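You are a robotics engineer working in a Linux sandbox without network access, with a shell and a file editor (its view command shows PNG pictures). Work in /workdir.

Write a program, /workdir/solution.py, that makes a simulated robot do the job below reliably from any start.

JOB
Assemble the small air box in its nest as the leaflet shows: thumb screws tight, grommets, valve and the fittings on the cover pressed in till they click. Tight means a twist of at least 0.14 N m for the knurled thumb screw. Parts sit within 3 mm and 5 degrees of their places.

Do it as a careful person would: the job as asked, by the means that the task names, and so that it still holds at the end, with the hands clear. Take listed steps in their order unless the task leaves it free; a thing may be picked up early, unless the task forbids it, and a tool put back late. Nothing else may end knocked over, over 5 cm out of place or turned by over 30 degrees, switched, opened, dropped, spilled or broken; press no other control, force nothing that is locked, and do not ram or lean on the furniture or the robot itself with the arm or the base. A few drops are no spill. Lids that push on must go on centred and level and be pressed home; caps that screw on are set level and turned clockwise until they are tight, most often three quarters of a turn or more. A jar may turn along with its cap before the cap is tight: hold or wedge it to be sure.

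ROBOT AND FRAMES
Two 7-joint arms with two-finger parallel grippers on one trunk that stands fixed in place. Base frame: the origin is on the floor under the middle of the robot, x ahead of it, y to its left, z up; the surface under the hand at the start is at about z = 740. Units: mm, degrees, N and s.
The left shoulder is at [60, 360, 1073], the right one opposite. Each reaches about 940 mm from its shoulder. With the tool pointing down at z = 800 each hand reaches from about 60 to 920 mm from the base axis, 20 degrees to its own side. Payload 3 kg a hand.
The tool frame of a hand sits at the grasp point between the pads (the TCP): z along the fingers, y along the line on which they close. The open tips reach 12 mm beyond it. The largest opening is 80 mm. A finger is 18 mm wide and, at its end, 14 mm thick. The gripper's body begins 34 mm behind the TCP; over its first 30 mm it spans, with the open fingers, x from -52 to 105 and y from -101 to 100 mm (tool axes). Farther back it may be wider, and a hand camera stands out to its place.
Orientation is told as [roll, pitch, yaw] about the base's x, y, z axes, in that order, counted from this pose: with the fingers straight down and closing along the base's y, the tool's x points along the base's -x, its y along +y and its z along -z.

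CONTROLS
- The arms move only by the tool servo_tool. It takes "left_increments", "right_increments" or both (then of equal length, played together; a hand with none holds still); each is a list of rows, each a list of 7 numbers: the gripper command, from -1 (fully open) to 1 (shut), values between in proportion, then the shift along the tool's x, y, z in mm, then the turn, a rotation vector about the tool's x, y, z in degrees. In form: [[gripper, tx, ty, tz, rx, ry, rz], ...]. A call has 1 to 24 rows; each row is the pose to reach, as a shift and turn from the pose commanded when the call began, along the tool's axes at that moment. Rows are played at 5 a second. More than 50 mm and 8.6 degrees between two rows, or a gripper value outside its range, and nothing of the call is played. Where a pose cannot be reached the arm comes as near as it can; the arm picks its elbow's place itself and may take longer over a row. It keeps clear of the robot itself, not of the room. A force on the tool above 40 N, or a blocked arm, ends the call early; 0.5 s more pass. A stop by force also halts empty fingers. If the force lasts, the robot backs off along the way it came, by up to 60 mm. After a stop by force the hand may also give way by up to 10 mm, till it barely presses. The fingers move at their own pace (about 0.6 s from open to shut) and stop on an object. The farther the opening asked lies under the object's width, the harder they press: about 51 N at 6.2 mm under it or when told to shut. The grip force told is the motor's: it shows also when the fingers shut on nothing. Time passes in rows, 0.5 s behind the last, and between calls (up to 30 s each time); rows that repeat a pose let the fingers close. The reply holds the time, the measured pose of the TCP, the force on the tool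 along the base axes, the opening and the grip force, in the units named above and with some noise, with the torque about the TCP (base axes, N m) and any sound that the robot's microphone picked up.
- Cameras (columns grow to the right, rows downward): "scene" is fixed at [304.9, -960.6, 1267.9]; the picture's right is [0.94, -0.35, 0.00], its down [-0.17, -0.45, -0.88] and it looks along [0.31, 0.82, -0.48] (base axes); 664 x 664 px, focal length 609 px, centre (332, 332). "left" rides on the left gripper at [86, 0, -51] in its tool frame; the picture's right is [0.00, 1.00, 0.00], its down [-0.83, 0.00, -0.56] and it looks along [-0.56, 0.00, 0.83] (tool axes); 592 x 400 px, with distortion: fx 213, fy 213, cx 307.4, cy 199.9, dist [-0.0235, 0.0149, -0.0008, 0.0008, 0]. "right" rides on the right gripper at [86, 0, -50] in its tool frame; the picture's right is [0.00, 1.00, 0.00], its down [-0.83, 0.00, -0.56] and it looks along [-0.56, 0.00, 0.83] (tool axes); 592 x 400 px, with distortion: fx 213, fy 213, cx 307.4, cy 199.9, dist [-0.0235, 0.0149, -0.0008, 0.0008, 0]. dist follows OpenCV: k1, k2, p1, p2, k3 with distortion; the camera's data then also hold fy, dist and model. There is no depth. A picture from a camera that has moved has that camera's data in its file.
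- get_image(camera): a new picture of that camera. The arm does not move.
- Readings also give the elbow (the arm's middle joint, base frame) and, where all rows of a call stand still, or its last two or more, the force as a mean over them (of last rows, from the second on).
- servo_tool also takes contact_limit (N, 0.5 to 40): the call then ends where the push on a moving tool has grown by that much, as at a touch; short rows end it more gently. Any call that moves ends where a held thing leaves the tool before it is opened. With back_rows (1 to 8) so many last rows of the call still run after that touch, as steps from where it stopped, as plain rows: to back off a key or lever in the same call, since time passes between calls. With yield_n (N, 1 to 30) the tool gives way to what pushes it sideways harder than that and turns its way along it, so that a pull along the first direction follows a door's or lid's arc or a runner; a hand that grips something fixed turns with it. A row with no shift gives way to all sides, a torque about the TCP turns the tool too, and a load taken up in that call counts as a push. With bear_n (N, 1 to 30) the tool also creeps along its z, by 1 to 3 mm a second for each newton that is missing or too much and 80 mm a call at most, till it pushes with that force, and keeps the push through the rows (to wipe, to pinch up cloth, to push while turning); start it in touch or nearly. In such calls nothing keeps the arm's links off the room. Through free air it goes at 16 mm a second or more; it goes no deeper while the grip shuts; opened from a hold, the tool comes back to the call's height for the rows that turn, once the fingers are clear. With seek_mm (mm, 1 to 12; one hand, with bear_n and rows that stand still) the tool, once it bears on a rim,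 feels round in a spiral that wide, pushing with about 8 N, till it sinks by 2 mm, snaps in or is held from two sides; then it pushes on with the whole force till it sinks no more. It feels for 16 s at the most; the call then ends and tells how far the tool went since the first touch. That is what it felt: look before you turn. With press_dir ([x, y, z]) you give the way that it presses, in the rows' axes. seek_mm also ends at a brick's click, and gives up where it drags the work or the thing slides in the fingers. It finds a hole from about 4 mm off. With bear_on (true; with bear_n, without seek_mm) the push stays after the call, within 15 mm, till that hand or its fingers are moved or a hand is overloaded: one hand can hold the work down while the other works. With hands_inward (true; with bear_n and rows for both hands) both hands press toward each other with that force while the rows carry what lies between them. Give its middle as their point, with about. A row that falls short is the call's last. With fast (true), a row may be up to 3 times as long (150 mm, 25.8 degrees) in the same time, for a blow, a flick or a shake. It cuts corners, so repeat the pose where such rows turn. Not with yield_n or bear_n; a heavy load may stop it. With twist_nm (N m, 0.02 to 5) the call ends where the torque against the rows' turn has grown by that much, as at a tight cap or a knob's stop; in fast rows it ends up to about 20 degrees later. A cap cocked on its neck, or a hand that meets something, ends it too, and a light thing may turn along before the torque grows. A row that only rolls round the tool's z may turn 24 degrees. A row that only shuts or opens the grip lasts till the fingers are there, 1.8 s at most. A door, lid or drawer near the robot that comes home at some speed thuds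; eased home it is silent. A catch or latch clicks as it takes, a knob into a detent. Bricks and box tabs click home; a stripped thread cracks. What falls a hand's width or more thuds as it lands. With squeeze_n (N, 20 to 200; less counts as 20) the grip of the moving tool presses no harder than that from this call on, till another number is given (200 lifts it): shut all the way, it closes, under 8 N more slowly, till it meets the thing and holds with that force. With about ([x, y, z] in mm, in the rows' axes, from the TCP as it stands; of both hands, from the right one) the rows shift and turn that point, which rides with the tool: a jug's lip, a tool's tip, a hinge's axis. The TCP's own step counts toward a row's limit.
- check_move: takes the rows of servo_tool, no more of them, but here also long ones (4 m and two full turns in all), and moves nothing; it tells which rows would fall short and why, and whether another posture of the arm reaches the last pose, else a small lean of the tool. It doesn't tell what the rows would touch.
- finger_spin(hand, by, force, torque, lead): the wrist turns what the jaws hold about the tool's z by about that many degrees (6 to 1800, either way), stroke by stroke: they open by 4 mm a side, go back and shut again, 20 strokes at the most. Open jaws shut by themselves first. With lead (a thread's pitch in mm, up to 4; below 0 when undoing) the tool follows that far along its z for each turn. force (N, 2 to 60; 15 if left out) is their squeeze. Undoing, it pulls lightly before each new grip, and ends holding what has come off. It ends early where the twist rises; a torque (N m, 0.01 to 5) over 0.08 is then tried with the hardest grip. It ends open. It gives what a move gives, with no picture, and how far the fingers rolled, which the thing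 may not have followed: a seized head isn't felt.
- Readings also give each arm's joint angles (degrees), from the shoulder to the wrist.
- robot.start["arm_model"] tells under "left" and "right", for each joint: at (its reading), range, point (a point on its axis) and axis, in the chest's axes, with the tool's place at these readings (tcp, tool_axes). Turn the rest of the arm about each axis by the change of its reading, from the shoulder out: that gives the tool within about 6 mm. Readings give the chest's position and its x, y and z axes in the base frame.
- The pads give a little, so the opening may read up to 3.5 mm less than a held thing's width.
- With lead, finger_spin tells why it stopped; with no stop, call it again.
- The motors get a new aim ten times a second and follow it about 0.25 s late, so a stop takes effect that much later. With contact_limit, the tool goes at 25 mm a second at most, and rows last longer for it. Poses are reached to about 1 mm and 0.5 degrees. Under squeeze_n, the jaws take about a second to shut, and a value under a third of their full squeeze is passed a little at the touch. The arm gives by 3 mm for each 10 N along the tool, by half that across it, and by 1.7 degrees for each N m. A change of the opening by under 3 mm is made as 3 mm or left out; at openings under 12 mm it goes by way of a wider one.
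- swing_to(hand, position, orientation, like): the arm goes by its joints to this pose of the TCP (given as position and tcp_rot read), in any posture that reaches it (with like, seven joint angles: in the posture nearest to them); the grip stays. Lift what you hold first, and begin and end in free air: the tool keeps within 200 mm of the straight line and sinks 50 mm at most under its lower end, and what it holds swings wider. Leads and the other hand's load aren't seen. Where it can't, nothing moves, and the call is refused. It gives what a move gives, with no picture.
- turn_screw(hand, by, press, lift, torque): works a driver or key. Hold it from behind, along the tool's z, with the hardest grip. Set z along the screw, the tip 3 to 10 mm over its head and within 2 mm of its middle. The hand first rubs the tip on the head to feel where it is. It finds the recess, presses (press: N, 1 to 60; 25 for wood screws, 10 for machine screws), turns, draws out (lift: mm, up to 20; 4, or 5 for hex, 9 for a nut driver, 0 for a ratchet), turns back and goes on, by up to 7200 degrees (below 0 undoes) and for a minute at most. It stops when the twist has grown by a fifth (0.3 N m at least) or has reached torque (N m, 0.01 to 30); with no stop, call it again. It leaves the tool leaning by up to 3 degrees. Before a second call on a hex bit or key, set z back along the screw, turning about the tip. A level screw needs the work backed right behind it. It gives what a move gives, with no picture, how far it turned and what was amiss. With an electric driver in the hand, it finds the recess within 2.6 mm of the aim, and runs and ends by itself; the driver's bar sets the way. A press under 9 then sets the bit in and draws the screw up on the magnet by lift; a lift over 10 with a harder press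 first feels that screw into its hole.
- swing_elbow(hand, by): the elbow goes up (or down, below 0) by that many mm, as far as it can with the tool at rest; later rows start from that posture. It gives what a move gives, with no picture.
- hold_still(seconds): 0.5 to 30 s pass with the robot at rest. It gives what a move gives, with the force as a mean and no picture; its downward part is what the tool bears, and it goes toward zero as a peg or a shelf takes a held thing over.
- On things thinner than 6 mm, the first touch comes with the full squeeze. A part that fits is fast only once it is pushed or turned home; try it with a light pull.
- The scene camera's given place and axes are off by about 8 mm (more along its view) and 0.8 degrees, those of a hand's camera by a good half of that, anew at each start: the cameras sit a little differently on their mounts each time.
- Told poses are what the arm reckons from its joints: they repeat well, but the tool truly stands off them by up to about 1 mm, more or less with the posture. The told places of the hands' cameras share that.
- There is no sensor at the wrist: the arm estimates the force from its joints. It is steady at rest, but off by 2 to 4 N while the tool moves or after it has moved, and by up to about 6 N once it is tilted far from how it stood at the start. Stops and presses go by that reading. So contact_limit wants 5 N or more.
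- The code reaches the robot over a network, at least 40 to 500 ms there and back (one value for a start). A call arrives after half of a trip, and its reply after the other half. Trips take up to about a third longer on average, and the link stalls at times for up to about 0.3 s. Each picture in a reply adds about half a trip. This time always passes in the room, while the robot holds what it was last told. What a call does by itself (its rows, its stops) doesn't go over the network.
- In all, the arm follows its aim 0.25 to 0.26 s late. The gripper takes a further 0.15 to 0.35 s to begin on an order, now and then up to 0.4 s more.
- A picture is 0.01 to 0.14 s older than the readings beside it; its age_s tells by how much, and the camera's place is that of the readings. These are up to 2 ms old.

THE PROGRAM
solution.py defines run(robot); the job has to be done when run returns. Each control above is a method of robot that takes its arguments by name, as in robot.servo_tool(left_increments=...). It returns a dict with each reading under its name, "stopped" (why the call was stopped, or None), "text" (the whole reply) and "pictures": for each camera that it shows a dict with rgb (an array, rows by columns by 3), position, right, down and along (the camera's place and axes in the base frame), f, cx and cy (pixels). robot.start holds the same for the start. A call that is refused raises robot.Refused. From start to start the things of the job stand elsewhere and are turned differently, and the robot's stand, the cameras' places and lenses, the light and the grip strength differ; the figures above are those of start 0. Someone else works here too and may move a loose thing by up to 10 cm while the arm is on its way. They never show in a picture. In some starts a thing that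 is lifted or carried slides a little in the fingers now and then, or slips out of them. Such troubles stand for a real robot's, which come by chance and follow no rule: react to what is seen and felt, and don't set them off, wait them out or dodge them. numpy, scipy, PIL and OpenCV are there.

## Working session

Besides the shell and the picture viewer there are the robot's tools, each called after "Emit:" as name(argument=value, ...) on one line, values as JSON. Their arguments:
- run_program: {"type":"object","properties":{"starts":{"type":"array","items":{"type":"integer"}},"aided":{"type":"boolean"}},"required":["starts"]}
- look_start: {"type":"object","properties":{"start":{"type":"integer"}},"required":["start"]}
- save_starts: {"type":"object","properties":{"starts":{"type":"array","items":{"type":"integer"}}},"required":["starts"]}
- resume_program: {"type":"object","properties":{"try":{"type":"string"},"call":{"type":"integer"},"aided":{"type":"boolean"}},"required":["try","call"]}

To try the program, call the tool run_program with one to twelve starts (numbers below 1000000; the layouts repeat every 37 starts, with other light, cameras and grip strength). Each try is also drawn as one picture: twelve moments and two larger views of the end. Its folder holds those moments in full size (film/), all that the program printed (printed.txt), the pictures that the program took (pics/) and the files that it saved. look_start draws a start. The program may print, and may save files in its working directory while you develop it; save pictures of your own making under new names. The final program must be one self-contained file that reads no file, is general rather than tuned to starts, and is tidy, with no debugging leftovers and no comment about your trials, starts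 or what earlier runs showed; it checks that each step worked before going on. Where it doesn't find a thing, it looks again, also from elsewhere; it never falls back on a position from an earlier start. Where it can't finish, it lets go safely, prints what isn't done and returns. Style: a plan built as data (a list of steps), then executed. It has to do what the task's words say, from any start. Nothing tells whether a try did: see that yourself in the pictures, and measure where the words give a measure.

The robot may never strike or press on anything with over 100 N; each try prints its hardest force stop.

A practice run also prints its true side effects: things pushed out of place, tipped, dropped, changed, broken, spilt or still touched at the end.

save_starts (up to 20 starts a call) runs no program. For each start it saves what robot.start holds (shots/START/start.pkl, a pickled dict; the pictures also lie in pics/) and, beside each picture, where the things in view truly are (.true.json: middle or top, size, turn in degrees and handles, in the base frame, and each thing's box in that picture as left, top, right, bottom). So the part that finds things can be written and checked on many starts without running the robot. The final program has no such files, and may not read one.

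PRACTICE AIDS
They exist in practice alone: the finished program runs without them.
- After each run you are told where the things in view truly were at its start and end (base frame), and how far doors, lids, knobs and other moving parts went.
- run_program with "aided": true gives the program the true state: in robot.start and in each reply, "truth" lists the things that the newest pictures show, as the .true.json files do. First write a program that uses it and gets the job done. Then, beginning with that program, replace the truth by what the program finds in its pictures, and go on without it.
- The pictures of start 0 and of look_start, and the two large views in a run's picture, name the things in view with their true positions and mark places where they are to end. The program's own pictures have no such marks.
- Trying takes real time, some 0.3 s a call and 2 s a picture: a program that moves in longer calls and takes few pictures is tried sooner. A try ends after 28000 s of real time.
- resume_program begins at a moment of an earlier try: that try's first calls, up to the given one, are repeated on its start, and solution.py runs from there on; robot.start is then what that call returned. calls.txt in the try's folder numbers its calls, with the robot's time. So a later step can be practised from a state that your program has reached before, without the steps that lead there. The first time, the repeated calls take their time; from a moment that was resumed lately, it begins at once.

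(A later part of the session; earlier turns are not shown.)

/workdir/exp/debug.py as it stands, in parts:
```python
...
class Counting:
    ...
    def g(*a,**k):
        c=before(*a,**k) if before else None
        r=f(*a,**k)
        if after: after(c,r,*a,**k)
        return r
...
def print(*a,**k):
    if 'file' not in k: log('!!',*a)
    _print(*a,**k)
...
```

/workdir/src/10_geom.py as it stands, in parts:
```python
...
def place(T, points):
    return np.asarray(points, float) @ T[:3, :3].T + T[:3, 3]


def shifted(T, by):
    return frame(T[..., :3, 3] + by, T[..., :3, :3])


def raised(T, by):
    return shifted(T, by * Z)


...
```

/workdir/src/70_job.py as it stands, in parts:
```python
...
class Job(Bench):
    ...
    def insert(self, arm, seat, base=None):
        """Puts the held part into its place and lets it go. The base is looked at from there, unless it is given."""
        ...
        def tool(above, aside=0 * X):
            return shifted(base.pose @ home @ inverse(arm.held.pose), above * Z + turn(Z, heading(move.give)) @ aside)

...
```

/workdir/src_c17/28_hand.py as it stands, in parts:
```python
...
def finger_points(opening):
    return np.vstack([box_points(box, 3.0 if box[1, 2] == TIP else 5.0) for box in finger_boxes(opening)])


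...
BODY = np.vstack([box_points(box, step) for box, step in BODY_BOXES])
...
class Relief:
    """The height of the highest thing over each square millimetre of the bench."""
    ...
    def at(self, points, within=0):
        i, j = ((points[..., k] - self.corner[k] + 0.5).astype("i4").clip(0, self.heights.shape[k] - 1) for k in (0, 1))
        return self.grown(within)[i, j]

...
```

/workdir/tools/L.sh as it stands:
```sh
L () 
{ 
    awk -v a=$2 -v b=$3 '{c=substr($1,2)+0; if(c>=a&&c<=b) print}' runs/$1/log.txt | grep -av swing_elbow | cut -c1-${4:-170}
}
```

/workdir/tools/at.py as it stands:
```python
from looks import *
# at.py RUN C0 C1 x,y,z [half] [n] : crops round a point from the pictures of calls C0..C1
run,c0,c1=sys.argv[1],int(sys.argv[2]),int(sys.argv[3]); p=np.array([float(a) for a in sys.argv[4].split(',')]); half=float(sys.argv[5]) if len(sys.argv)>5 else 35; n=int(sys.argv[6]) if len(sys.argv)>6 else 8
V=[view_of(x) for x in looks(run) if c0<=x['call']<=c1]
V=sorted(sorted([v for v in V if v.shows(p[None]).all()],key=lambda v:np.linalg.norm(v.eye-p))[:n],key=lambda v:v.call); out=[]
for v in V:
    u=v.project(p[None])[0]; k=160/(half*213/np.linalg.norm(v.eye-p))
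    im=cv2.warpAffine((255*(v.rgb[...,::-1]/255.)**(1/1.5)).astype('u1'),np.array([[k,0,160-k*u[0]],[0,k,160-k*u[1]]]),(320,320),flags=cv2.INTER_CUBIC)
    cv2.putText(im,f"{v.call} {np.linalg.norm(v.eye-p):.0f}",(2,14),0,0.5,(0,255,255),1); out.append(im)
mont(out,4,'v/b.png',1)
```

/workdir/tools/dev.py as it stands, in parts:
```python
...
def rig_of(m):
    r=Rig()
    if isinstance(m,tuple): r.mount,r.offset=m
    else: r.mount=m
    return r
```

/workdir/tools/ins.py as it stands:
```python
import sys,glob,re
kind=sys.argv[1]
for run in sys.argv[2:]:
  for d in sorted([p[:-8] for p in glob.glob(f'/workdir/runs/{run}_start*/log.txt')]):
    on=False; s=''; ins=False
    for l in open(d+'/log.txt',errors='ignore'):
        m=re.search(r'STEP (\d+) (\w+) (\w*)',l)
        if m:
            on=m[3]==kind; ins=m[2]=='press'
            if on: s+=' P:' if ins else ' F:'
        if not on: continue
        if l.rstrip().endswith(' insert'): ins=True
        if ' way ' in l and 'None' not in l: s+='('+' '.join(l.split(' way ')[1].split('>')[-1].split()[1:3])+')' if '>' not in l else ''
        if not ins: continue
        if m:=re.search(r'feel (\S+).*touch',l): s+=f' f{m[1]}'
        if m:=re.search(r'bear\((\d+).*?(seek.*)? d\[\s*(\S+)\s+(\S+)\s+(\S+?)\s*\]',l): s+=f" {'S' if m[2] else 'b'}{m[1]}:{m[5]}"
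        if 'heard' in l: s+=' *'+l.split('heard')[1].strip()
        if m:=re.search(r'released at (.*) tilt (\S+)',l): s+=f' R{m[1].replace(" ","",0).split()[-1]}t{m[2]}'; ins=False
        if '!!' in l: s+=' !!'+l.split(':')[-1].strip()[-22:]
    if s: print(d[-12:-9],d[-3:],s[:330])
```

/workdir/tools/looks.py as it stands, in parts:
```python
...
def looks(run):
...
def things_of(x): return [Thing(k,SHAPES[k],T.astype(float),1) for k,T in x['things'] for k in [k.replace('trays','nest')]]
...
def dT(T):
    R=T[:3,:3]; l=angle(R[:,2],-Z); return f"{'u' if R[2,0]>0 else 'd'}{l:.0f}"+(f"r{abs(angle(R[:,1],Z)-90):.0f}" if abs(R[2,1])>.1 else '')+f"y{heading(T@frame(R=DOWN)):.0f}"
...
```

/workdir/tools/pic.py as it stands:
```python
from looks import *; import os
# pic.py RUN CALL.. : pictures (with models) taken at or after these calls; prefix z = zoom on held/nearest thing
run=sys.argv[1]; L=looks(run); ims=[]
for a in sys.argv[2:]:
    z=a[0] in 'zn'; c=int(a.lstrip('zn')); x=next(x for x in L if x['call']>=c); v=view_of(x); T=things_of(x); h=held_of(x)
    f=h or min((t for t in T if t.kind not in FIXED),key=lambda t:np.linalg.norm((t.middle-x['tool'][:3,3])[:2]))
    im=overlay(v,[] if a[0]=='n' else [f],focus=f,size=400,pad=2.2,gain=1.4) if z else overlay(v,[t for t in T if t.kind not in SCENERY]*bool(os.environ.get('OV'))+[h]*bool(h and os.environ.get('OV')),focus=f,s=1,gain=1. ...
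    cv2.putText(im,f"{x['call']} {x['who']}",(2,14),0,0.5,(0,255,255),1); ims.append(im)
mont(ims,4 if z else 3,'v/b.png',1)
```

View /workdir/v/b.png

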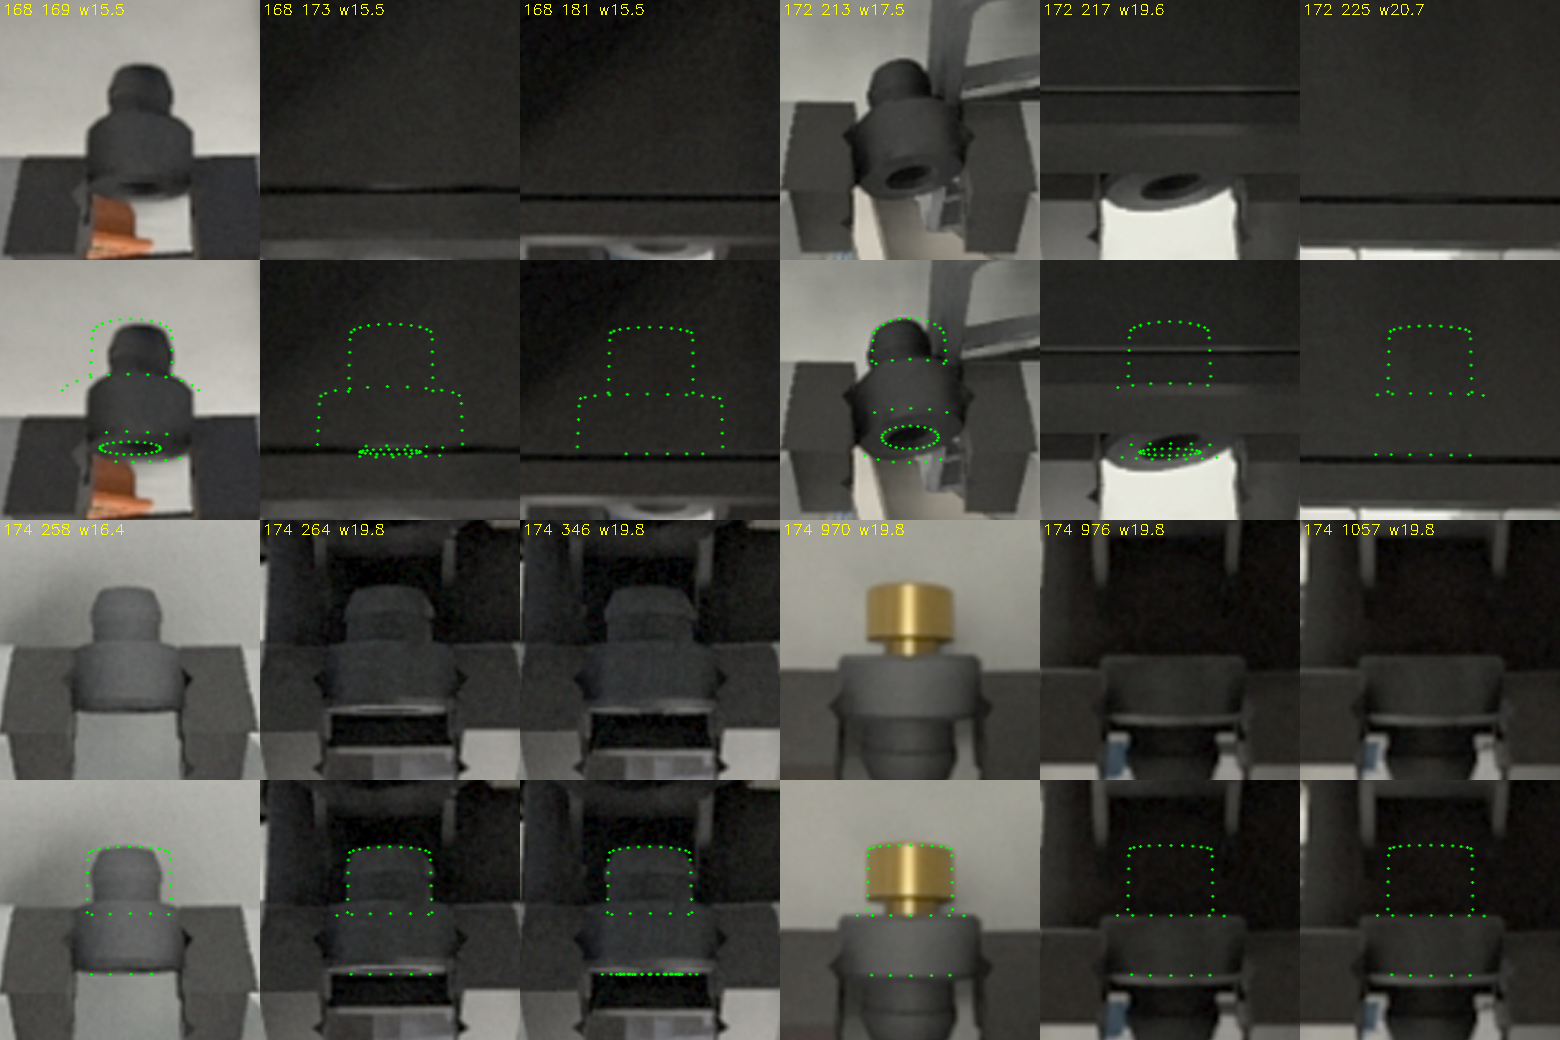

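```bash
cd /workdir && export OMP_NUM_THREADS=1; . tools/L.sh; L 074_start174 256 300 200 | cut -c1-130 | head -20; cat > /tmp/t1.py <<'E'
import sys; sys.path.insert(0,'tools')
from looks import *
A=looks('074_start174'); x=[x for x in A if x['call']==264][0]; T=things_of(x); tool=shifted(x['tool'],rig_of(x['mount']).offset)
H=T[0].pose
print(dT(tool), tool[:3,3])
for t in T:
    if np.linalg.norm(t.middle-tool[:3,3])<260: print(t.kind,t.middle)
for dz in (0,-13,-19):
    tl=raised(tool,dz); P=place(tl,BODY); rel=Relief(T); g=P[:,2]-rel.at(P); i=np.argmin(g); print(dz,'body',g[i],P[i],BODY[i]); F=finger_points(20); P=place(tl,F); g=P[:,2]-rel.at(P); i=np.argmin(g); print(dz,'fing',g[i],P[i],F[i])
E
python /tmp/t1.py; cat src/28_hand.py; python tools/pic.py 074_start174 264 301 387
```

```text
[256 542s]       squash 15.5 w16.4 gf5.5
[256 542s]     grip True w16.4/21.6 gf5.5
[258 544s]     load [ 1.5  0.3 -1.3] [-0.  -1.7  0. ] s0.63 w16.4 gf5.4
[258 544s]   insert
[260 552s]     load [ 0.1 -0.5 -0.1] [-0.2  0.1  0.1] s0.49 w19.6 gf25.9
[260 552s]     sighted housing [ 0.6  1.5 -0. ] -0.1 s0.50 n1
[264 556s]     load [ 0.1  0.2 -0.1] [-0.1 -0.5  0. ] s0.46 w19.8 gf26.1
[264 556s]     sighted housing [0.7 1.4 0.2] -0.3 s0.47 n1
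[268 563s]     feel 0.3 z789.3 xy[ 0.5 -0.3] 
[272 569s]     feel 7.8 z787.5 xy[ 0.4 -0.4] touch
[277 575s]     feel 7.9 z787.6 xy[-0.1 -0.4] touch
[280 579s]     feel 8.0 z787.7 xy[-0.1 -0.2] touch
[285 586s]     feel 7.7 z787.4 xy[ 0.6 -0.3] touch
[290 593s]     feel 8.1 z787.8 xy[ 0.3 -0.7] touch
[293 597s]     feel 8.0 z787.7 xy[ 0.4 -0. ] touch
[298 604s]     feel 8.0 z787.7 xy[-0.7 -0.2] touch
d36y90 [593.94 -66.63 799.49]
housing [559.92  49.53 774.95]
nest [628.97 -85.5  752.  ]
cover [ 449.52 -277.25  768.8 ]
bung [ 744.05 -174.14  763.35]
bush [ 530.96 -133.26  752.5 ]
bush [ 762.05 -103.6   752.5 ]
screw [748.14  73.44 764.93]
screw [ 617.38 -251.32  750.67]
screw [ 706.3 -100.3  764.6]
baffle [ 696.92 -182.57  752.66]
grommet [525.94 167.54 766.  ]
grommet [525.9  -68.46 766.  ]
0 body 44.9091307200498 [ 578.75 -177.95  784.91] [ 99.  15. -53.]
0 fing 18.941314240160978 [583.98 -52.31 794.94] [-9. 10. 12.]
-13 body 31.909130720049802 [ 578.75 -177.95  771.91] [ 99.  15. -53.]
-13 fing 5.9413142401609775 [583.98 -52.31 781.94] [-9. 10. 12.]
-19 body 25.909130720049802 [ 578.75 -177.95  765.91] [ 99.  15. -53.]
-19 fing -0.05868575983902247 [583.98 -52.31 775.94] [-9. 10. 12.]

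# ------------------------------------------------------- the hand and its room

CAMERA = np.array([86.2, 0, -50.4])     # in the tool frame
TIP = 12.0                              # how far the fingers reach beyond the TCP


def finger_boxes(opening):
    """The fingers as boxes (low corner, high corner) in the tool frame."""
    return np.array([((-x, y0, z0), (x, y1, z1))
                     for x, inner, outer, z0, z1 in ((9, 0, 14, -6, TIP), (10, 4, 20, -16, -6), (10.5, 8, 27, -34, -16))
                     for y0, y1 in ((opening / 2 + inner, opening / 2 + outer), (-opening / 2 - outer, -opening / 2 - inner))])


def box_points(box, step):
    points = np.stack(np.meshgrid(*(np.linspace(a, b, int(np.ceil((b - a) / step)) + 1) for a, b in zip(*box))), -1)
    return points[np.any((points == box[0]) | (points == box[1]), -1)]


@functools.cache
def finger_points(opening):
    return np.vstack([box_points(box, 3.0 if box[1, 2] == TIP else 5.0) for box in finger_boxes(opening)])


BODY_BOXES = (      # the gripper's body, the camera and the wrist, each with a spacing for its points
    (((-16, -92, -41), (16, 92, -34)), 11), (((-21, -101, -100), (21, 101, -49)), 14),
    (((-52, -15, -68), (-30, 15, -44)), 12), (((70, -15, -58), (86, 15, -44)), 12), (((86, -15, -78), (99, 15, -53)), 12),
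    (((32, -8, -100), (74, 8, -72)), 14), (((-44, -88, -165), (44, 88, -118)), 32), (((-52, -52, -270), (52, 52, -185)), 35))
BODY = np.vstack([box_points(box, step) for box, step in BODY_BOXES])


def fingertips(point, leans):
    """Tool poses, turned every way, that put the shut fingertips on a point: flat, or with an edge where the hand leans."""
    R = (turn(Z, np.arange(0, 360, 15))[:, None] @ turn(Y, np.array(leans)) @ DOWN).reshape(-1, 3, 3)
    return frame(point - TIP * R[:, :, 2] + 9 * np.sign(R[:, 2:, 0].round(2)) * R[:, :, 0], R)


class Relief:
    """The height of the highest thing over each square millimetre of the bench."""

    def __init__(self, things=(), corner=(100, -900), heights=None):
        self.corner = np.array(corner)
        self.heights = np.full((1100, 1900), TABLE, "f4") if heights is None else heights
        self._grown = {0: self.heights}
        for thing in things:
            for piece in thing.shape.solids:
                self.add(piece, thing.pose)

    def near(self, point, things=(), reach=330):
        """The part of the relief around a point, with more things in it."""
        low = np.maximum(np.round(point[:2] - self.corner).astype(int) - reach, 0)
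        return Relief(things, self.corner + low, self.heights[low[0]:, low[1]:][:2 * reach, :2 * reach].copy())

    def add(self, piece, pose):
        corners = place(pose, np.vstack([piece.low, piece.high]))[:, :2] - self.corner
        (i0, j0), (i1, j1) = np.clip([corners.min(0), corners.max(0) + 2], 0, self.heights.shape).astype(int)
        normals = piece.normals @ pose[:3, :3].T
        x, y = np.ogrid[i0:i1, j0:j1]
        top, bottom = np.full((i1 - i0, j1 - j0), np.inf), -np.inf
        for (a, b, c), offset in zip(normals, piece.offsets + normals @ pose[:3, 3]):
            z = (offset - a * (x + self.corner[0]) - b * (y + self.corner[1])) / (c if abs(c) > 1e-6 else 1e-6)
            top, bottom = (np.minimum(top, z), bottom) if c >= -1e-6 else (top, np.maximum(bottom, z))
        self.heights[i0:i1, j0:j1] = np.maximum(self.heights[i0:i1, j0:j1], np.where(top >= bottom, top, TABLE))

    def grown(self, within):
        """The greatest heights within so many mm."""
        if within not in self._grown:
            self._grown[within] = cv2.dilate(self.heights, np.ones((2 * within + 1,) * 2, "u1"))
        return self._grown[within]

    def at(self, points, within=0):
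        i, j = ((points[..., k] - self.corner[k] + 0.5).astype("i4").clip(0, self.heights.shape[k] - 1) for k in (0, 1))
        return self.grown(within)[i, j]

    def spare(self, poses, points, within):
        """For each pose, how far the points that ride on it stay above the relief."""
        spare, points = np.zeros(len(poses)), np.c_[points, np.ones(len(points))].T.astype("f4")
        poses = shifted(poses, -np.r_[self.corner, 0]).astype("f4")
        for first in range(0, len(poses), 100):
            x, y, z = (poses[first:first + 100, k] @ points for k in range(3))
            below = cv2.remap(self.grown(within), y, x, cv2.INTER_NEAREST, borderMode=cv2.BORDER_REPLICATE)
            spare[first:first + 100] = np.min(z - below, 1)
        return spare

    def crowding(self, poses, points, grades):
        """For each pose, the price of the first grade (mm beside, mm below, price) that the points keep."""
        prices, i = np.full(len(poses), np.inf), np.arange(len(poses))
        i = i[self.spare(poses, points[::11], grades[-1][0]) > grades[-1][1]]
        for beside, below, price in reversed(grades):
            i = i[self.spare(poses[i], points, beside) > below]
            prices[i] = price
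        return prices


BODY_GRADES = ((12, 6, 0), (8, 3.5, 0.4), (4, 1.5, 1.5))
FINGER_GRADES = ((4, 1.4, 0), (2, 0.9, 0.5), (1, 0.7, 1.5), (0, 0.3, 4))
```

View /workdir/v/b.png

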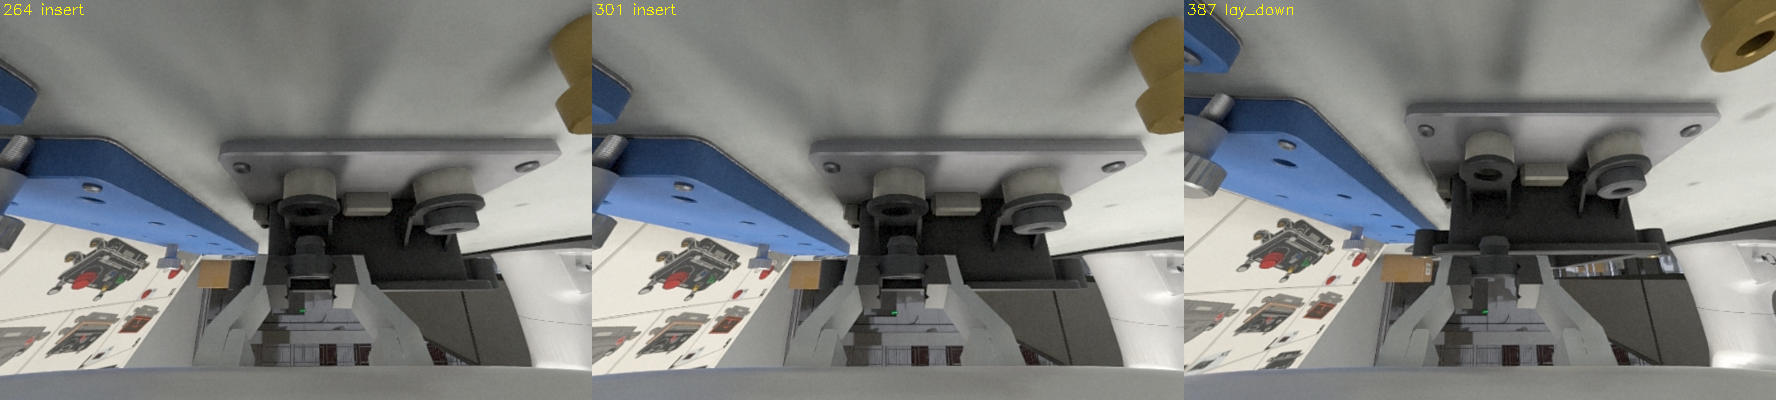

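```bash
cd /workdir && export OMP_NUM_THREADS=1; . tools/L.sh; python tools/ins.py elbow 074 | cut -c1-400; python tools/ins.py sensor 074 | cut -c1-300; grep -an "STEP 41\|STEP 43" runs/074_start176/log.txt | cut -c1-80
```

```text
074 169  F:(w34/42 d31r6y-88-u60y-0) f10.2 b18:-2. f10.2 f19.9 b18:-3.4 f11.5 f21.6 b18:-2.7 !!e elbow does not go in f1.9 R9.1]t89.9 F: R13.5]t0.3(w16/30 d0y-3-d0y-90) R89.3]t0.2 P: f5.6 *snap b30:-1.1
074 170  F:(w34/48 d30y-86-u60y-0) f4.4 b18:-0.7 R]t0.2 P: f5.9 *snap b30:-1.3
074 172  F: R12.7]t0.2(w16/30 d0y-2-d0y-90) f1.1 R89.7]t0.3 P: f6.1 *snap b30:-1.6
074 173  F:(w40/53 u27y-174-u27y6) f3.1 R15.1]t0.3(w16/30 d0y-2-d0y-90) f6.5 *snap b18:-6.7 R88.1]t0.4 P: f5.1 b30:-0.2
074 175  F:(w34/42 d31r7y-84-u60y0) !!fitted with this grasp R9.4]t90.0 F:(w34/42 d31r6y-176-u60y0) f8.0 b18:-4.7 R91.2]t0.6 P: f6.1 *snap b30:-1.3
074 176  F: R13.9]t0.4(w16/30 d0y-2-d0y-90) f0.7 R89.4]t0.0 P: f6.0 *snap b30:-1.2
074 169  F:(w40/54 u53y-37-d38y90) !! slipped from the hand F: F:(w40/54 u45y-144-d45y-90) R90.4]t0.2 P: f5.3 *snap b30:-1.5
074 170  F:(w40/54 u53y174-d38y90) f7.1 b18:-0.2 S18:-0.4 R]t1.1 P: !!t as deep as it should F:(w13/27 d1y-74-d1y-74)(w40/54 u45y-82-d45y-90) f8.0 b18:-0.9 S18:-5.7 R91.1]t1.2 P: f5.1 *snap b30:-1.3
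074 172  F:(w18/32 u8y180-u8y180) R88.8]t0.1 P: f5.3 *snap b30:-1.4
074 173  F:(w40/54 u53y92-d38y90) f7.1 b18:-0.1 S18:-9.8 R86.8]t1.6 P: f5.5 *snap b30:-1.3
074 175  F:(w40/54 u53y-77-d38y90) R88.6]t0.3 P: f5.5 *snap b30:-1.4
074 176  F:(w18/32 d8y0-d8y-0) R90.3]t0.2 P: f5.3 *snap b30:-1.4
686:[1416 2438s] STEP 41 fit_part elbow try 1 cpu 198
736:[1533 2655s] STEP 43 fit_part sensor try 1 cpu 234
```

```bash
cd /workdir && export OMP_NUM_THREADS=1; . tools/L.sh; L 074_start176 1416 1535 220; python tools/at.py 074_start176 1490 1700 585,67,843 35 12
```

```text
[1416 2438s] STEP 41 fit_part elbow try 1 cpu 198
[1424 2455s]   measured elbow[ 905.4 -367.3  748.6] t90 s0.53 local [366.9 295.5   8.6] moved 1.1 2 (was s0.66)
[1424 2455s]   way R w34/48 d23y32-d22y150 t90 (1.7/1.9) > L w34/48 d22y150-u67y90 t0H (0.9/2.2) > L w16/30 d0y-0-d0y-90 t0H (0.1/0.1)
[1429 2480s]     feel 0.2 z760.3 xy[0.1 0. ] 
[1432 2483s]     grip True w32.9/33.7 gf36.9
[1434 2484s]     load [ 0.1 -0.   0.6] [ 1.5  0.  -0.6] s0.59 w32.9 gf36.7
[1434 2484s]   set_down
[1437 2496s]     feel 1.5 z761.3 xy[ 0.8 -0.2] touch
[1439 2498s]   released at [  75.7 -208.3    8.8] tilt 89.9
[1452 2524s]   measured elbow[409.5 -91.4 748.4] t90 s0.48 local [  91.5 -200.7    8.4] moved 1.9 0 (was s0.59)
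[1452 2524s]   way L w34/48 d31r7y154-u60y90 t0H (2.9/4.0) > L w16/30 d0y-0-d0y-90 t0H (0.1/0.1)
[1462 2554s]     feel 0.1 z760.8 xy[0.  0.3] 
[1465 2557s]     grip True w32.9/33.7 gf38.4
[1467 2559s]     load [ 0.1 -0.   0. ] [ 1.3 -1.6 -1.4] s0.37 w32.9 gf38.4
[1467 2559s]   insert
[1471 2570s]     load [-0.   0.1 -0. ] [ 0.3  0.9 -0.2] s0.43 w32.9 gf38.5
[1471 2570s]     sighted nest [-0.2  0.4  0. ] 0.1 s0.76 n1
[1475 2575s]     feel 0.3 z785.6 xy[0.3 1. ] 
[1479 2580s]     feel 2.0 z776.8 xy[-0.4 -0. ] 
[1481 2583s]   released at [-120.5  141.5   13.9] tilt 0.4
[1482 2583s]       truth insert bu z771y122 z771y-161 z771y157 gr 766 766 766 sc 533,-70,819t0 533,70,819t0 687,-71,819t0 687,69,819t0 co 611,0,832 ho 
[1491 2599s]   measured elbow[743.7 120.1 767.7] t0 s0.53 local [-120.3  133.4   27.7] moved 1.5 0 (was s0.43)
[1491 2599s]   way L w16/30 d0y-2-d0y-90 t0H (0.1/0.1)
[1499 2615s]     feel -0.5 z777.4 xy[0.2 0.6] 
[1502 2618s]     grip True w15.9/15.7 gf40.7
[1504 2620s]     load [ 0.1 -0.1  0.4] [-0.3  0.7  0.6] s0.39 w15.9 gf40.6
[1504 2620s]   insert
[1509 2628s]     load [-0.   0.3 -0.1] [-0.   1.9 -1.5] s0.23 w15.9 gf41.8
[1509 2628s]     sighted cover [1.5 0.6 0.8] -0.2 s0.45 n1
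[1513 2631s]     load [ 0.2 -0.  -0.1] [ 0.4  0.2 -0.6] s0.29 w15.5 gf40.9
[1513 2631s]     sighted cover [1.3 0.8 1.1] -0.2 s0.44 n1
[1517 2637s]     feel 0.4 z864.9 xy[ 0.3 -0.7] 
[1521 2642s]     feel 0.7 z855.2 xy[-0.5 -1.2] touch
[1523 2644s]   released at [-57.5 -22.4  89.4] tilt 0.0
[1524 2644s]       truth insert bu z771y122 z771y-163 z771y157 gr 766 766 766 sc 533,-69,819t0 533,71,819t0 687,-70,819t0 687,70,819t0 co 610,0,832 ho 
[1525 2644s]       truth  bu z771y122 z771y-163 z771y157 gr 766 766 766 sc 533,-69,819t0 533,71,819t0 687,-70,819t0 687,70,819t0 co 610,0,832 ho 
[1526 2646s] STEP 42 press elbow try 1 cpu 233
[1526 2646s]   stance left d0y-90
[1529 2650s]     feel 6.0 z871.6 xy[ 0.  -0.2] touch
[1530 2650s]      heard snap
[1530 2653s]     bear(30, 8) d[-0.1  0.3 -1.2] z870.4 F[-9.4  6.5 28.4]
[1532 2654s]       truth  bu z771y122 z771y-163 z771y157 gr 766 766 766 sc 533,-69,819t0 533,71,819t0 687,-70,819t0 687,70,819t0 co 611,0,832 ho 
[1533 2655s] STEP 43 fit_part sensor try 1 cpu 234
```

View /workdir/v/b.png

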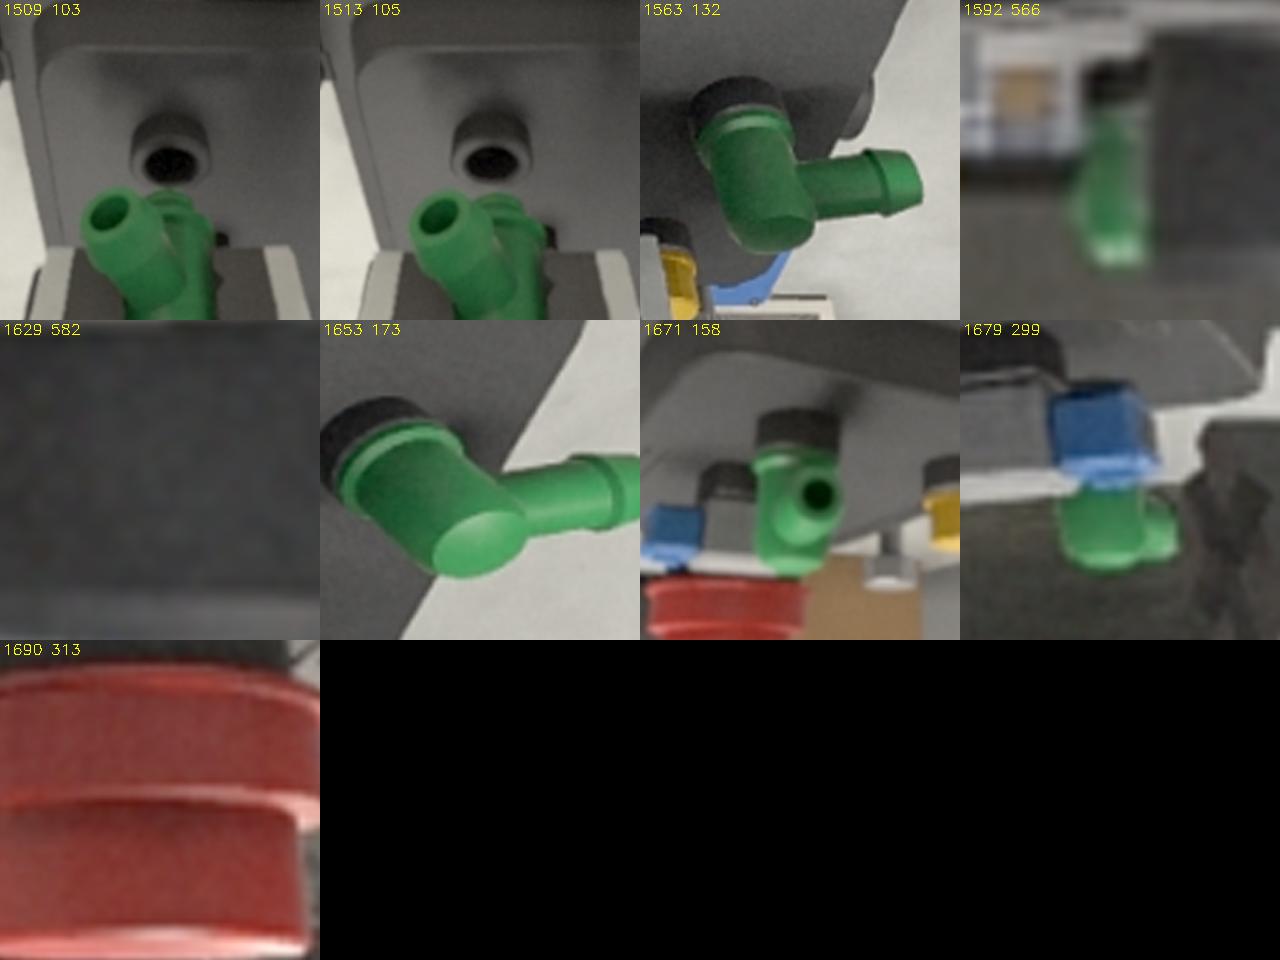

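```bash
cd /workdir && export OMP_NUM_THREADS=1; . tools/L.sh; L 074_start174 676 1300 250 | grep -av "feel\|squash\|stopped\|sighted\|load\|look over\|stance" | cut -c1-230 | head -90
```

```text
[676 1247s]   released at [-54.7 -21.   15.2] tilt 0.7
[677 1247s]       truth insert bu z771y25 gr 766 sc  co  ho 560,50
[678 1247s]       truth  bu z771y25 gr 766 sc  co  ho 560,50
[679 1249s] STEP 16 press valve try 1 cpu 134
[683 1255s]      heard snap, pop
[683 1256s]     bear(30, 8) d[ 1.  -0.6 -4.7] z782.5 F[ 1.2 -0.1  2.3]
[685 1258s]       truth  bu  gr  sc  co  ho 560,50
[685 1258s] STEP 13 mend  try 1 cpu 134
[690 1267s]   inspected bush[526.  169.  772.9] t0 s0.00 [-119.5  -33.9   20.4]
[696 1278s]   measured bush[525.  167.9 773. ] t10 s0.00 local [-118.4  -34.9   33. ] moved 2.2 10 (was s0.56)
[696 1278s]   REFUTED bush[525.9 167.5 771. ] t0 s0.56
[696 1278s] !! mend: the bush has left its place
[698 1280s]       truth  bu  gr  sc  co  ho 
[698 1280s] STEP 2 press grommet try 1 cpu 136
[702 1287s]   inspected grommet[525.9 165.4 765.4] t0 s0.17 [-115.9  -34.1   16.4]
[708 1299s]   measured grommet[529.9 168.3 765.5] t11 s0.19 local [-118.7  -30.    25.5] moved 4.1 11 (was s0.53)
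[708 1299s]   REFUTED grommet[525.9 167.5 766. ] t0 s0.53
[708 1299s] !! press (grommet): the grommet has left its place
[710 1302s]       truth  bu  gr  sc  co  ho 560,50
[710 1302s] STEP 1 fit_part grommet try 1 cpu 137
[729 1332s]   measured filter[497.2 307.4 758.1] t0 s0.68 local [-257.9  -62.8   18.1] moved 0.6 0 (was s0.74)
[729 1332s]   stock(8 views): grommet[632.2  32.5 780.7] t90 s0.45 | missing ['bush']
[736 1358s]   measured grommet[639.   29.  794.4] t98 s0.19 local [20.5 79.1 54.4] moved 15.7 23 (was s0.45)
[736 1358s]   REFUTED grommet[632.2  32.5 780.7] t90 s0.45
[759 1402s]   stock(8 views): grommet[630.   13.1 768.3] t67 s0.37 | missing ['bush']
[770 1436s]   measured grommet[629.   15.1 765.4] t90 s0.26 local [34.4 69.1 25.4] moved 3.6 23 (was s0.37)
[770 1436s]   REFUTED grommet[630.   13.1 768.3] t67 s0.37
[791 1475s]   measured grid[725.8 414.1 744. ] t0 s0.51 local [-364.6  165.8    4. ] moved 0.5 0 (was s0.50)
[791 1475s]   measured filter[497.2 307.2 758.3] t0 s0.64 local [-257.6  -62.8   18.3] moved 0.2 0 (was s0.74)
[791 1475s]   measured screw[709.8 239.4 747.8] t75 s0.52 local [-189.9  149.8    7.8] moved 0.7 0 (was s0.52)
[791 1475s]   stock(8 views): grommet[466.9 231.1 750.2] t90 s0.53 bush[472.7 220.4 749.3] t103 s0.58 | missing []
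[798 1494s]   measured grommet[467.  231.4 750.3] t90 s0.49 local [-181.8  -92.9   10.3] moved 0.3 0 (was s0.53)
[798 1494s]   way L w22/26 u8y-65-u7y-30 t90 (3.6/3.6) > L w22/36 d30y150-u60y90 t0H (1.2/3.8)
[807 1536s]     grip True w19.6/21.6 gf28.2
[809 1537s]   set_down
[814 1550s]   released at [ 105.4 -208.    12.8] tilt 98.2
[823 1565s]   measured grommet[360.  -60.4 750.7] t90 s0.45 local [ 109.9 -199.9   10.7] moved 0.9 8 (was s0.51)
[831 1580s]   measured grommet[360.  -60.6 750.7] t90 s0.48 local [ 110.2 -199.9   10.7] moved 1.0 8 (was s0.51)
[831 1580s]   way L w22/36 d30y149-u60y90 t0H (1.3/3.8)
[841 1603s]     grip True w19.6/21.6 gf25.6
[843 1604s]   insert
[860 1635s]   released at [-118.4  -33.6   19. ] tilt 0.5
[861 1635s]       truth insert bu z776y-180 gr 774 766 sc  co  ho 560,50
[861 1635s] STEP 2 press grommet try 2 cpu 194
[873 1658s]   measured grommet[526.1 171.5 773.8] t48 s0.42 local [-121.9  -33.9   33.8] moved 6.7 47 (was s0.47)
[881 1673s]   measured grommet[519.7 175.2 780.2] t131 s0.43 local [-125.7  -40.2   40.2] moved 15.6 131 (was s0.47)
[881 1673s] !! press (grommet): the grommet does not sit as deep as it should
[883 1676s]       truth  bu z776y-179 gr 774 766 sc  co  ho 
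[883 1676s] STEP 1 fit_part grommet try 1 cpu 197
[892 1693s]   measured grommet[525.9 171.7 774.3] t47 s0.49 local [-122.1  -34.    34.3] moved 9.3 178 (was s0.43)
[892 1693s]   way R w22/36 d32r31y-66-u30y-45 t0 (4.8/5.1)
[904 1740s]     grip True w19.6/21.6 gf25.1
[906 1742s]   set_down
[914 1763s]   released at [ -50.6 -199.2    1.4] tilt 0.3
[925 1785s]   measured grommet[369.9  98.2 752.4] t106 s0.55 local [ -48.7 -190.1   12.4] moved 9.6 106 (was s0.46)
[936 1814s]   measured grommet[369.7  97.6 752.4] t104 s0.58 local [ -48.  -190.3   12.4] moved 0.7 3 (was s0.55)
[936 1814s]   way L w22/36 u9y-43-u23y-60 t90 (0.2/0.4) > L w22/36 d30y-60-u60y90 t0H (0.7/3.2)
[945 1850s]     grip True w19.8/21.6 gf25.4
[947 1852s]   set_down
[951 1864s]   released at [-421.7  -35.5   10.2] tilt 89.9
[959 1879s]   measured grommet[515.9 486.6 749.8] t87 s0.52 local [-437.1  -44.1    9.8] moved 8.6 177 (was s0.32)
[959 1879s]   way L w22/36 u49y-60-d38y-90 t0H (2.4/4.4)
[968 1898s]     grip True w19.8/21.6 gf25.5
[970 1899s]   insert
[1099 2072s] !! fit part (grommet): the grommet does not go in
[1101 2074s]   set_down
[1108 2094s]   released at [ -49.5 -199.1   -1.5] tilt 0.2
[1109 2095s] STEP 1 fit_part grommet try 2 cpu 248
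[1116 2108s]   measured grommet[362.  100.6 749. ] t180 s0.60 local [ -51.  -197.9    9. ] moved 2.4 180 (was s0.37)
[1116 2108s]   way L w13/27 d30y-135-u44y-90 t90 (1.9/4.8) > L w22/36 d30y-90-u60y90 t0H (0.7/3.2)
[1124 2143s]     grip True w11.0/13.0 gf4.0
[1126 2145s]   set_down
[1132 2159s]   released at [-419.8  -40.3   13.8] tilt 105.8
[1139 2174s]   measured grommet[520.7 471.4 749.4] t67 s0.50 local [-421.9  -39.3    9.4] moved 7.0 39 (was s0.46)
[1139 2174s]   way L w22/36 d29y-91-u38y90 t0H (0.5/0.9)
[1147 2190s]     grip True w16.4/21.6 gf6.3
[1149 2192s]   insert
[1160 2213s]   released at [-119.9  -32.9   20. ] tilt 0.0
[1161 2213s]       truth insert bu  gr 767 sc  co  ho 560,50
[1161 2213s] STEP 2 press grommet try 3 cpu 273
[1166 2225s]      heard snap
[1166 2228s]     bear(30, 8) d[ 0.7 -0.4 -1.4] z787.1 F[-9.4  4.9 29.7]
[1168 2229s]       truth  bu  gr 766 sc  co  ho 560,50
[1168 2229s] STEP 7 fit_part bush try 1 cpu 273
[1180 2254s]   measured bush[477.1 232.8 751.7] t34 s0.01 local [-183.3  -82.8   11.7] moved 13.1 98 (was s0.58)
[1180 2254s]   REFUTED bush[472.6 220.8 749.4] t103 s0.58
[1198 2280s]   measured filter[497.7 306.9 758.4] t0 s0.66 local [-257.3  -62.2   18.4] moved 0.2 0 (was s0.74)
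[1198 2280s]   stock(8 views): | missing ['bush']
[1214 2306s]   measured filter[497.3 306.9 758.3] t0 s0.65 local [-257.3  -62.6   18.3] moved 0.5 0 (was s0.74)
[1214 2306s]   stock(8 views): | missing ['bush']
```

```bash
cd /workdir && export OMP_NUM_THREADS=1; . tools/L.sh; L 074_start174 679 685 250; L 074_start176 670 720 200 | grep -av "sighted\|stance" | head -40; sed -n 32,110p src/25_parts.py; python tools/at.py 074_start174 1180 1400 516,270,770 70 8
```

```text
[679 1249s] STEP 16 press valve try 1 cpu 134
[679 1249s]   stance left d0y-60
[682 1255s]     feel 9.2 z787.2 xy[-0.4  0.7] touch
[683 1255s]      heard snap, pop
[683 1255s]      stopped: stopped in row 5 (left hand): the force on the tool passed its limit at 40 N (the readings are from after the stop); the commanded pose is now the measured one
[683 1256s]     bear(30, 8) d[ 1.  -0.6 -4.7] z782.5 F[ 1.2 -0.1  2.3]
[685 1258s]       truth  bu  gr  sc  co  ho 560,50
[685 1258s] STEP 13 mend  try 1 cpu 134
[670 1124s]   released at [-55.4 -20.7  16. ] tilt 0.4
[671 1124s]       truth insert bu z771y132 z771y123 z771y158 gr 766 766 766 sc  co  ho 
[672 1124s]       truth  bu z771y132 z771y123 z771y158 gr 766 766 766 sc  co  ho 
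[673 1125s] STEP 16 press valve try 1 cpu 159
[676 1130s]     feel 9.7 z787.7 xy[0.4 0.3] touch
[677 1130s]      heard snap, pop
[677 1130s]      stopped: stopped in row 5 (left hand): the force on the tool passed its limit at 40 N (the readings are from after the stop); the commanded pose is now the measured one
[677 1132s]     bear(30, 8) d[ 0.5 -0.6 -5.5] z782.2 F[-0.2 -0.2 -0.8]
[679 1133s]       truth  bu z771y123 z772y-161 z771y163 gr 766 767 766 sc  co  ho 
[679 1133s] STEP 13 mend  try 1 cpu 159
[684 1140s]   inspected bush[577.8 117.7 771.5] t0 s0.60 [-117.8  -32.6   19. ]
[692 1156s]   inspected bush[ 577.1 -118.8  770.7] t0 s0.70 [118.7 -33.   18.2]
[698 1164s]   inspected bush[ 644.9 -118.7  770.5] t0 s0.72 [118.5  34.8  18. ]
[702 1178s]     feel 5.0 z796.5 xy[ 0.1 -0.2] touch
[703 1178s]      heard snap
[703 1180s]     bear(30, 8) d[ 0.2 -0.5 -1.1] z795.4 F[-8.2  3.8 30.5]
[705 1181s]       truth  bu z771y123 z771y-161 z771y163 gr 766 766 766 sc  co  ho 
[706 1182s] STEP 17 inspect bush try 1 cpu 161
[714 1192s]   inspected bush[576.7 117.7 770.7] t0 s0.64 [-117.8  -33.6   18.2]
[715 1193s] STEP 18 inspect bush try 1 cpu 161

def cover():
    pieces = [slab(0, 7, 195.6, 135.6, 11.7), slab(7, 22.7, 180, 120, 11, taper=5), rod(22.7, 57.6, 44, at=TUBE),
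              bore(57.6, 41.2, at=TUBE), slab(22.7, 31.7, 18.3, 24.1, 2, at=SENSOR_BOSS),
              window(31.7, 9.4, 13.5, deep=14, at=SENSOR_BOSS)]
    for at in LUGS:
        pieces += [rod(0, 10, 17.2, at=at, sides=16), bore(10, 6.1, at=at, sides=16)]
    for at in (BUNG_BOSS, ELBOW_BOSS):
        pieces += [rod(22.7, 31.5, 19, 16, at=at, sides=16), bore(31.5, 11.6, at=at, sides=16)]
    return pieces


def grid():
    pieces = [slab(0, 8.6, 171.1, 111.1, 6.7, solid=False), window(8.6, 164.1, 104.1, 3), slab(0, 9, 164, 10.7),
              *walls(0, 8.6, 171.1, 111.1, 3.5)]
    for s in SIGNS:
        pieces += [slab(0, 8, 2.5, 104, at=(s * 27.9, 0)), slab(0, 6, 1.8, 104, at=(s * 57.6, 0))]
        pieces += [slab(0, 6, 54, 1.8, at=(s * 55, t * 27.8)) for t in SIGNS]
    return pieces


def nest():
    """The nest and the two trays that are screwed down behind it, in the housing's frame."""
    pieces = [slab(0, 7.7, 282, 150.2, 7, colour="steel"),
              slab(7.7, 22, 10, 20, at=(-96, -5), drawn=False), slab(7.7, 22, 10, 30, at=(96, 0), drawn=False),
              *(piece for at in EARS for piece in (rod(7.7, 21, 27, at=at, drawn=False), bore(21, 15.5, 13, at=at, drawn=False))),
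              *(slab(7.7, 24, 30, 10, at=np.sign(at) * (62, 65.5), drawn=False) for at in LUGS),
              slab(0, 19.3, 289.7, 95.9, 6, at=(0, 165.3), colour="blue"), slab(0, 12.3, 249.8, 95.7, 6, at=(290, 165.2), colour="blue"),
              window(12.3, 114.3, 3.6, deep=12, at=(231.8, 137.1)), window(12.3, 9.6, 13.6, deep=12, at=(198.2, 183.1)),
              bore(12.3, 13, at=(254, 185), sides=16)]
    for y, row in ((142.3, (15, 15, 15, 8.7, 8.7, 8.7)), (188.3, (11, 6.1, 6.1, 6.1, 6.1, 12.9))):
        pieces += [bore(19.3, d, at=(48 * k - 120, y), sides=16) for k, d in enumerate(row)]
    return pieces


def leaflet():
    """The leaflet on its stand, with some of its printed lines."""
    def strip(y0, y1, z):
        return np.array([(210, y1, z), (-210, y1, z), (-210, y0, z), (210, y0, z)])

    sheet = frame((0, 0, 5.3), turn(X, 60))
    return [Piece(strip(-2.5, 200, 0), strip(149, 153, 262.5), drawn=False), window(0, 420, 297, at=(0, 148.5), T=sheet),
            window(0, 402, 87, at=(0, 51.5), T=sheet), window(0, 160.8, 87, at=(-40.2, 51.5), T=sheet)]


def room():
    """The back wall and the two cartons at it, in the housing's frame."""
    return [slab(0, 500, 1500, 20, at=(0, 447)), slab(0, 119, 142, 180, T=flat(610.3, 321.5, 0, 93.7), colour="card"),
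            slab(0, 85, 130, 200, T=flat(-601.2, 330.8, 0, 83), colour="card")]


SHAPES = {
    "housing": Shape(housing(), 3),
    "nest": Shape(nest(), 4),
    "leaflet": Shape(leaflet(), 10),
    "room": Shape(room(), 25),
    "cover": Shape(cover(), 3),
    "grid": Shape(grid(), 3),
    "filter": Shape([slab(0, 19.9, 167.2, 106.2, 4, colour="paper"), slab(19.9, 22.7, 185.8, 125.7, 7.8, solid=False),
                     window(22.7, 161.8, 103.8, 3), *walls(19.9, 22.7, 185.8, 125.7, 11.5),
                     slab(19.9, 24.4, 110, 50, drawn=False), slab(22.7, 36, 50.9, 10.5)], 3),
    "baffle": Shape([slab(0, 21.7, 2.5, 111.6), slab(14, 22, 11.8, 39.4)]
                    + [window(1.25, 7.6, 10.7, at=(-8.2, 15.9 * k - 39.75), T=flat(0, 0, 0, side) @ ALONG_X)
                       for k in range(6) for side in (0, 180)]),
    "grommet": Shape(lathe((10.1, 13), (18, 21.6)) + [bore(18, 9.1)]),
    "bush": Shape(lathe((17.1, 7.2), (25, 13.4)) + [bore(25, 5.4)]),
    "valve": Shape(lathe((8, 9.2), (18, 15.5)) + [bore(18, 8.5)]),
    "screw": Shape(lathe((16.2, 4.9), (32.6, 11), (43, 21.3))),
    "bung": Shape(lathe((8, 10.5), (10, 19), (21, 15.7))),
    "straightener": Shape(lathe((13.5, 39.2), (26, 11.9))),
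    "cap": Shape(lathe((1.5, 55.1), (12, 51.1), (26.2, 41.3))),
    "elbow": Shape(lathe((8, 10.8), (10, 18.7), (27.5, 15.7), (30.5, 15.7, 10.7))
                   + [rod(0, 25.8, 10.6, T=ALONG_X, at=(-21.9, 0))]),
    "sensor": Shape([slab(0, 11.1, 12.6, 8.6), slab(11.1, 24.1, 26, 18.1), slab(14.5, 23.1, 14.1, 14.1, at=(20, 0), colour="blue")]),
}
```

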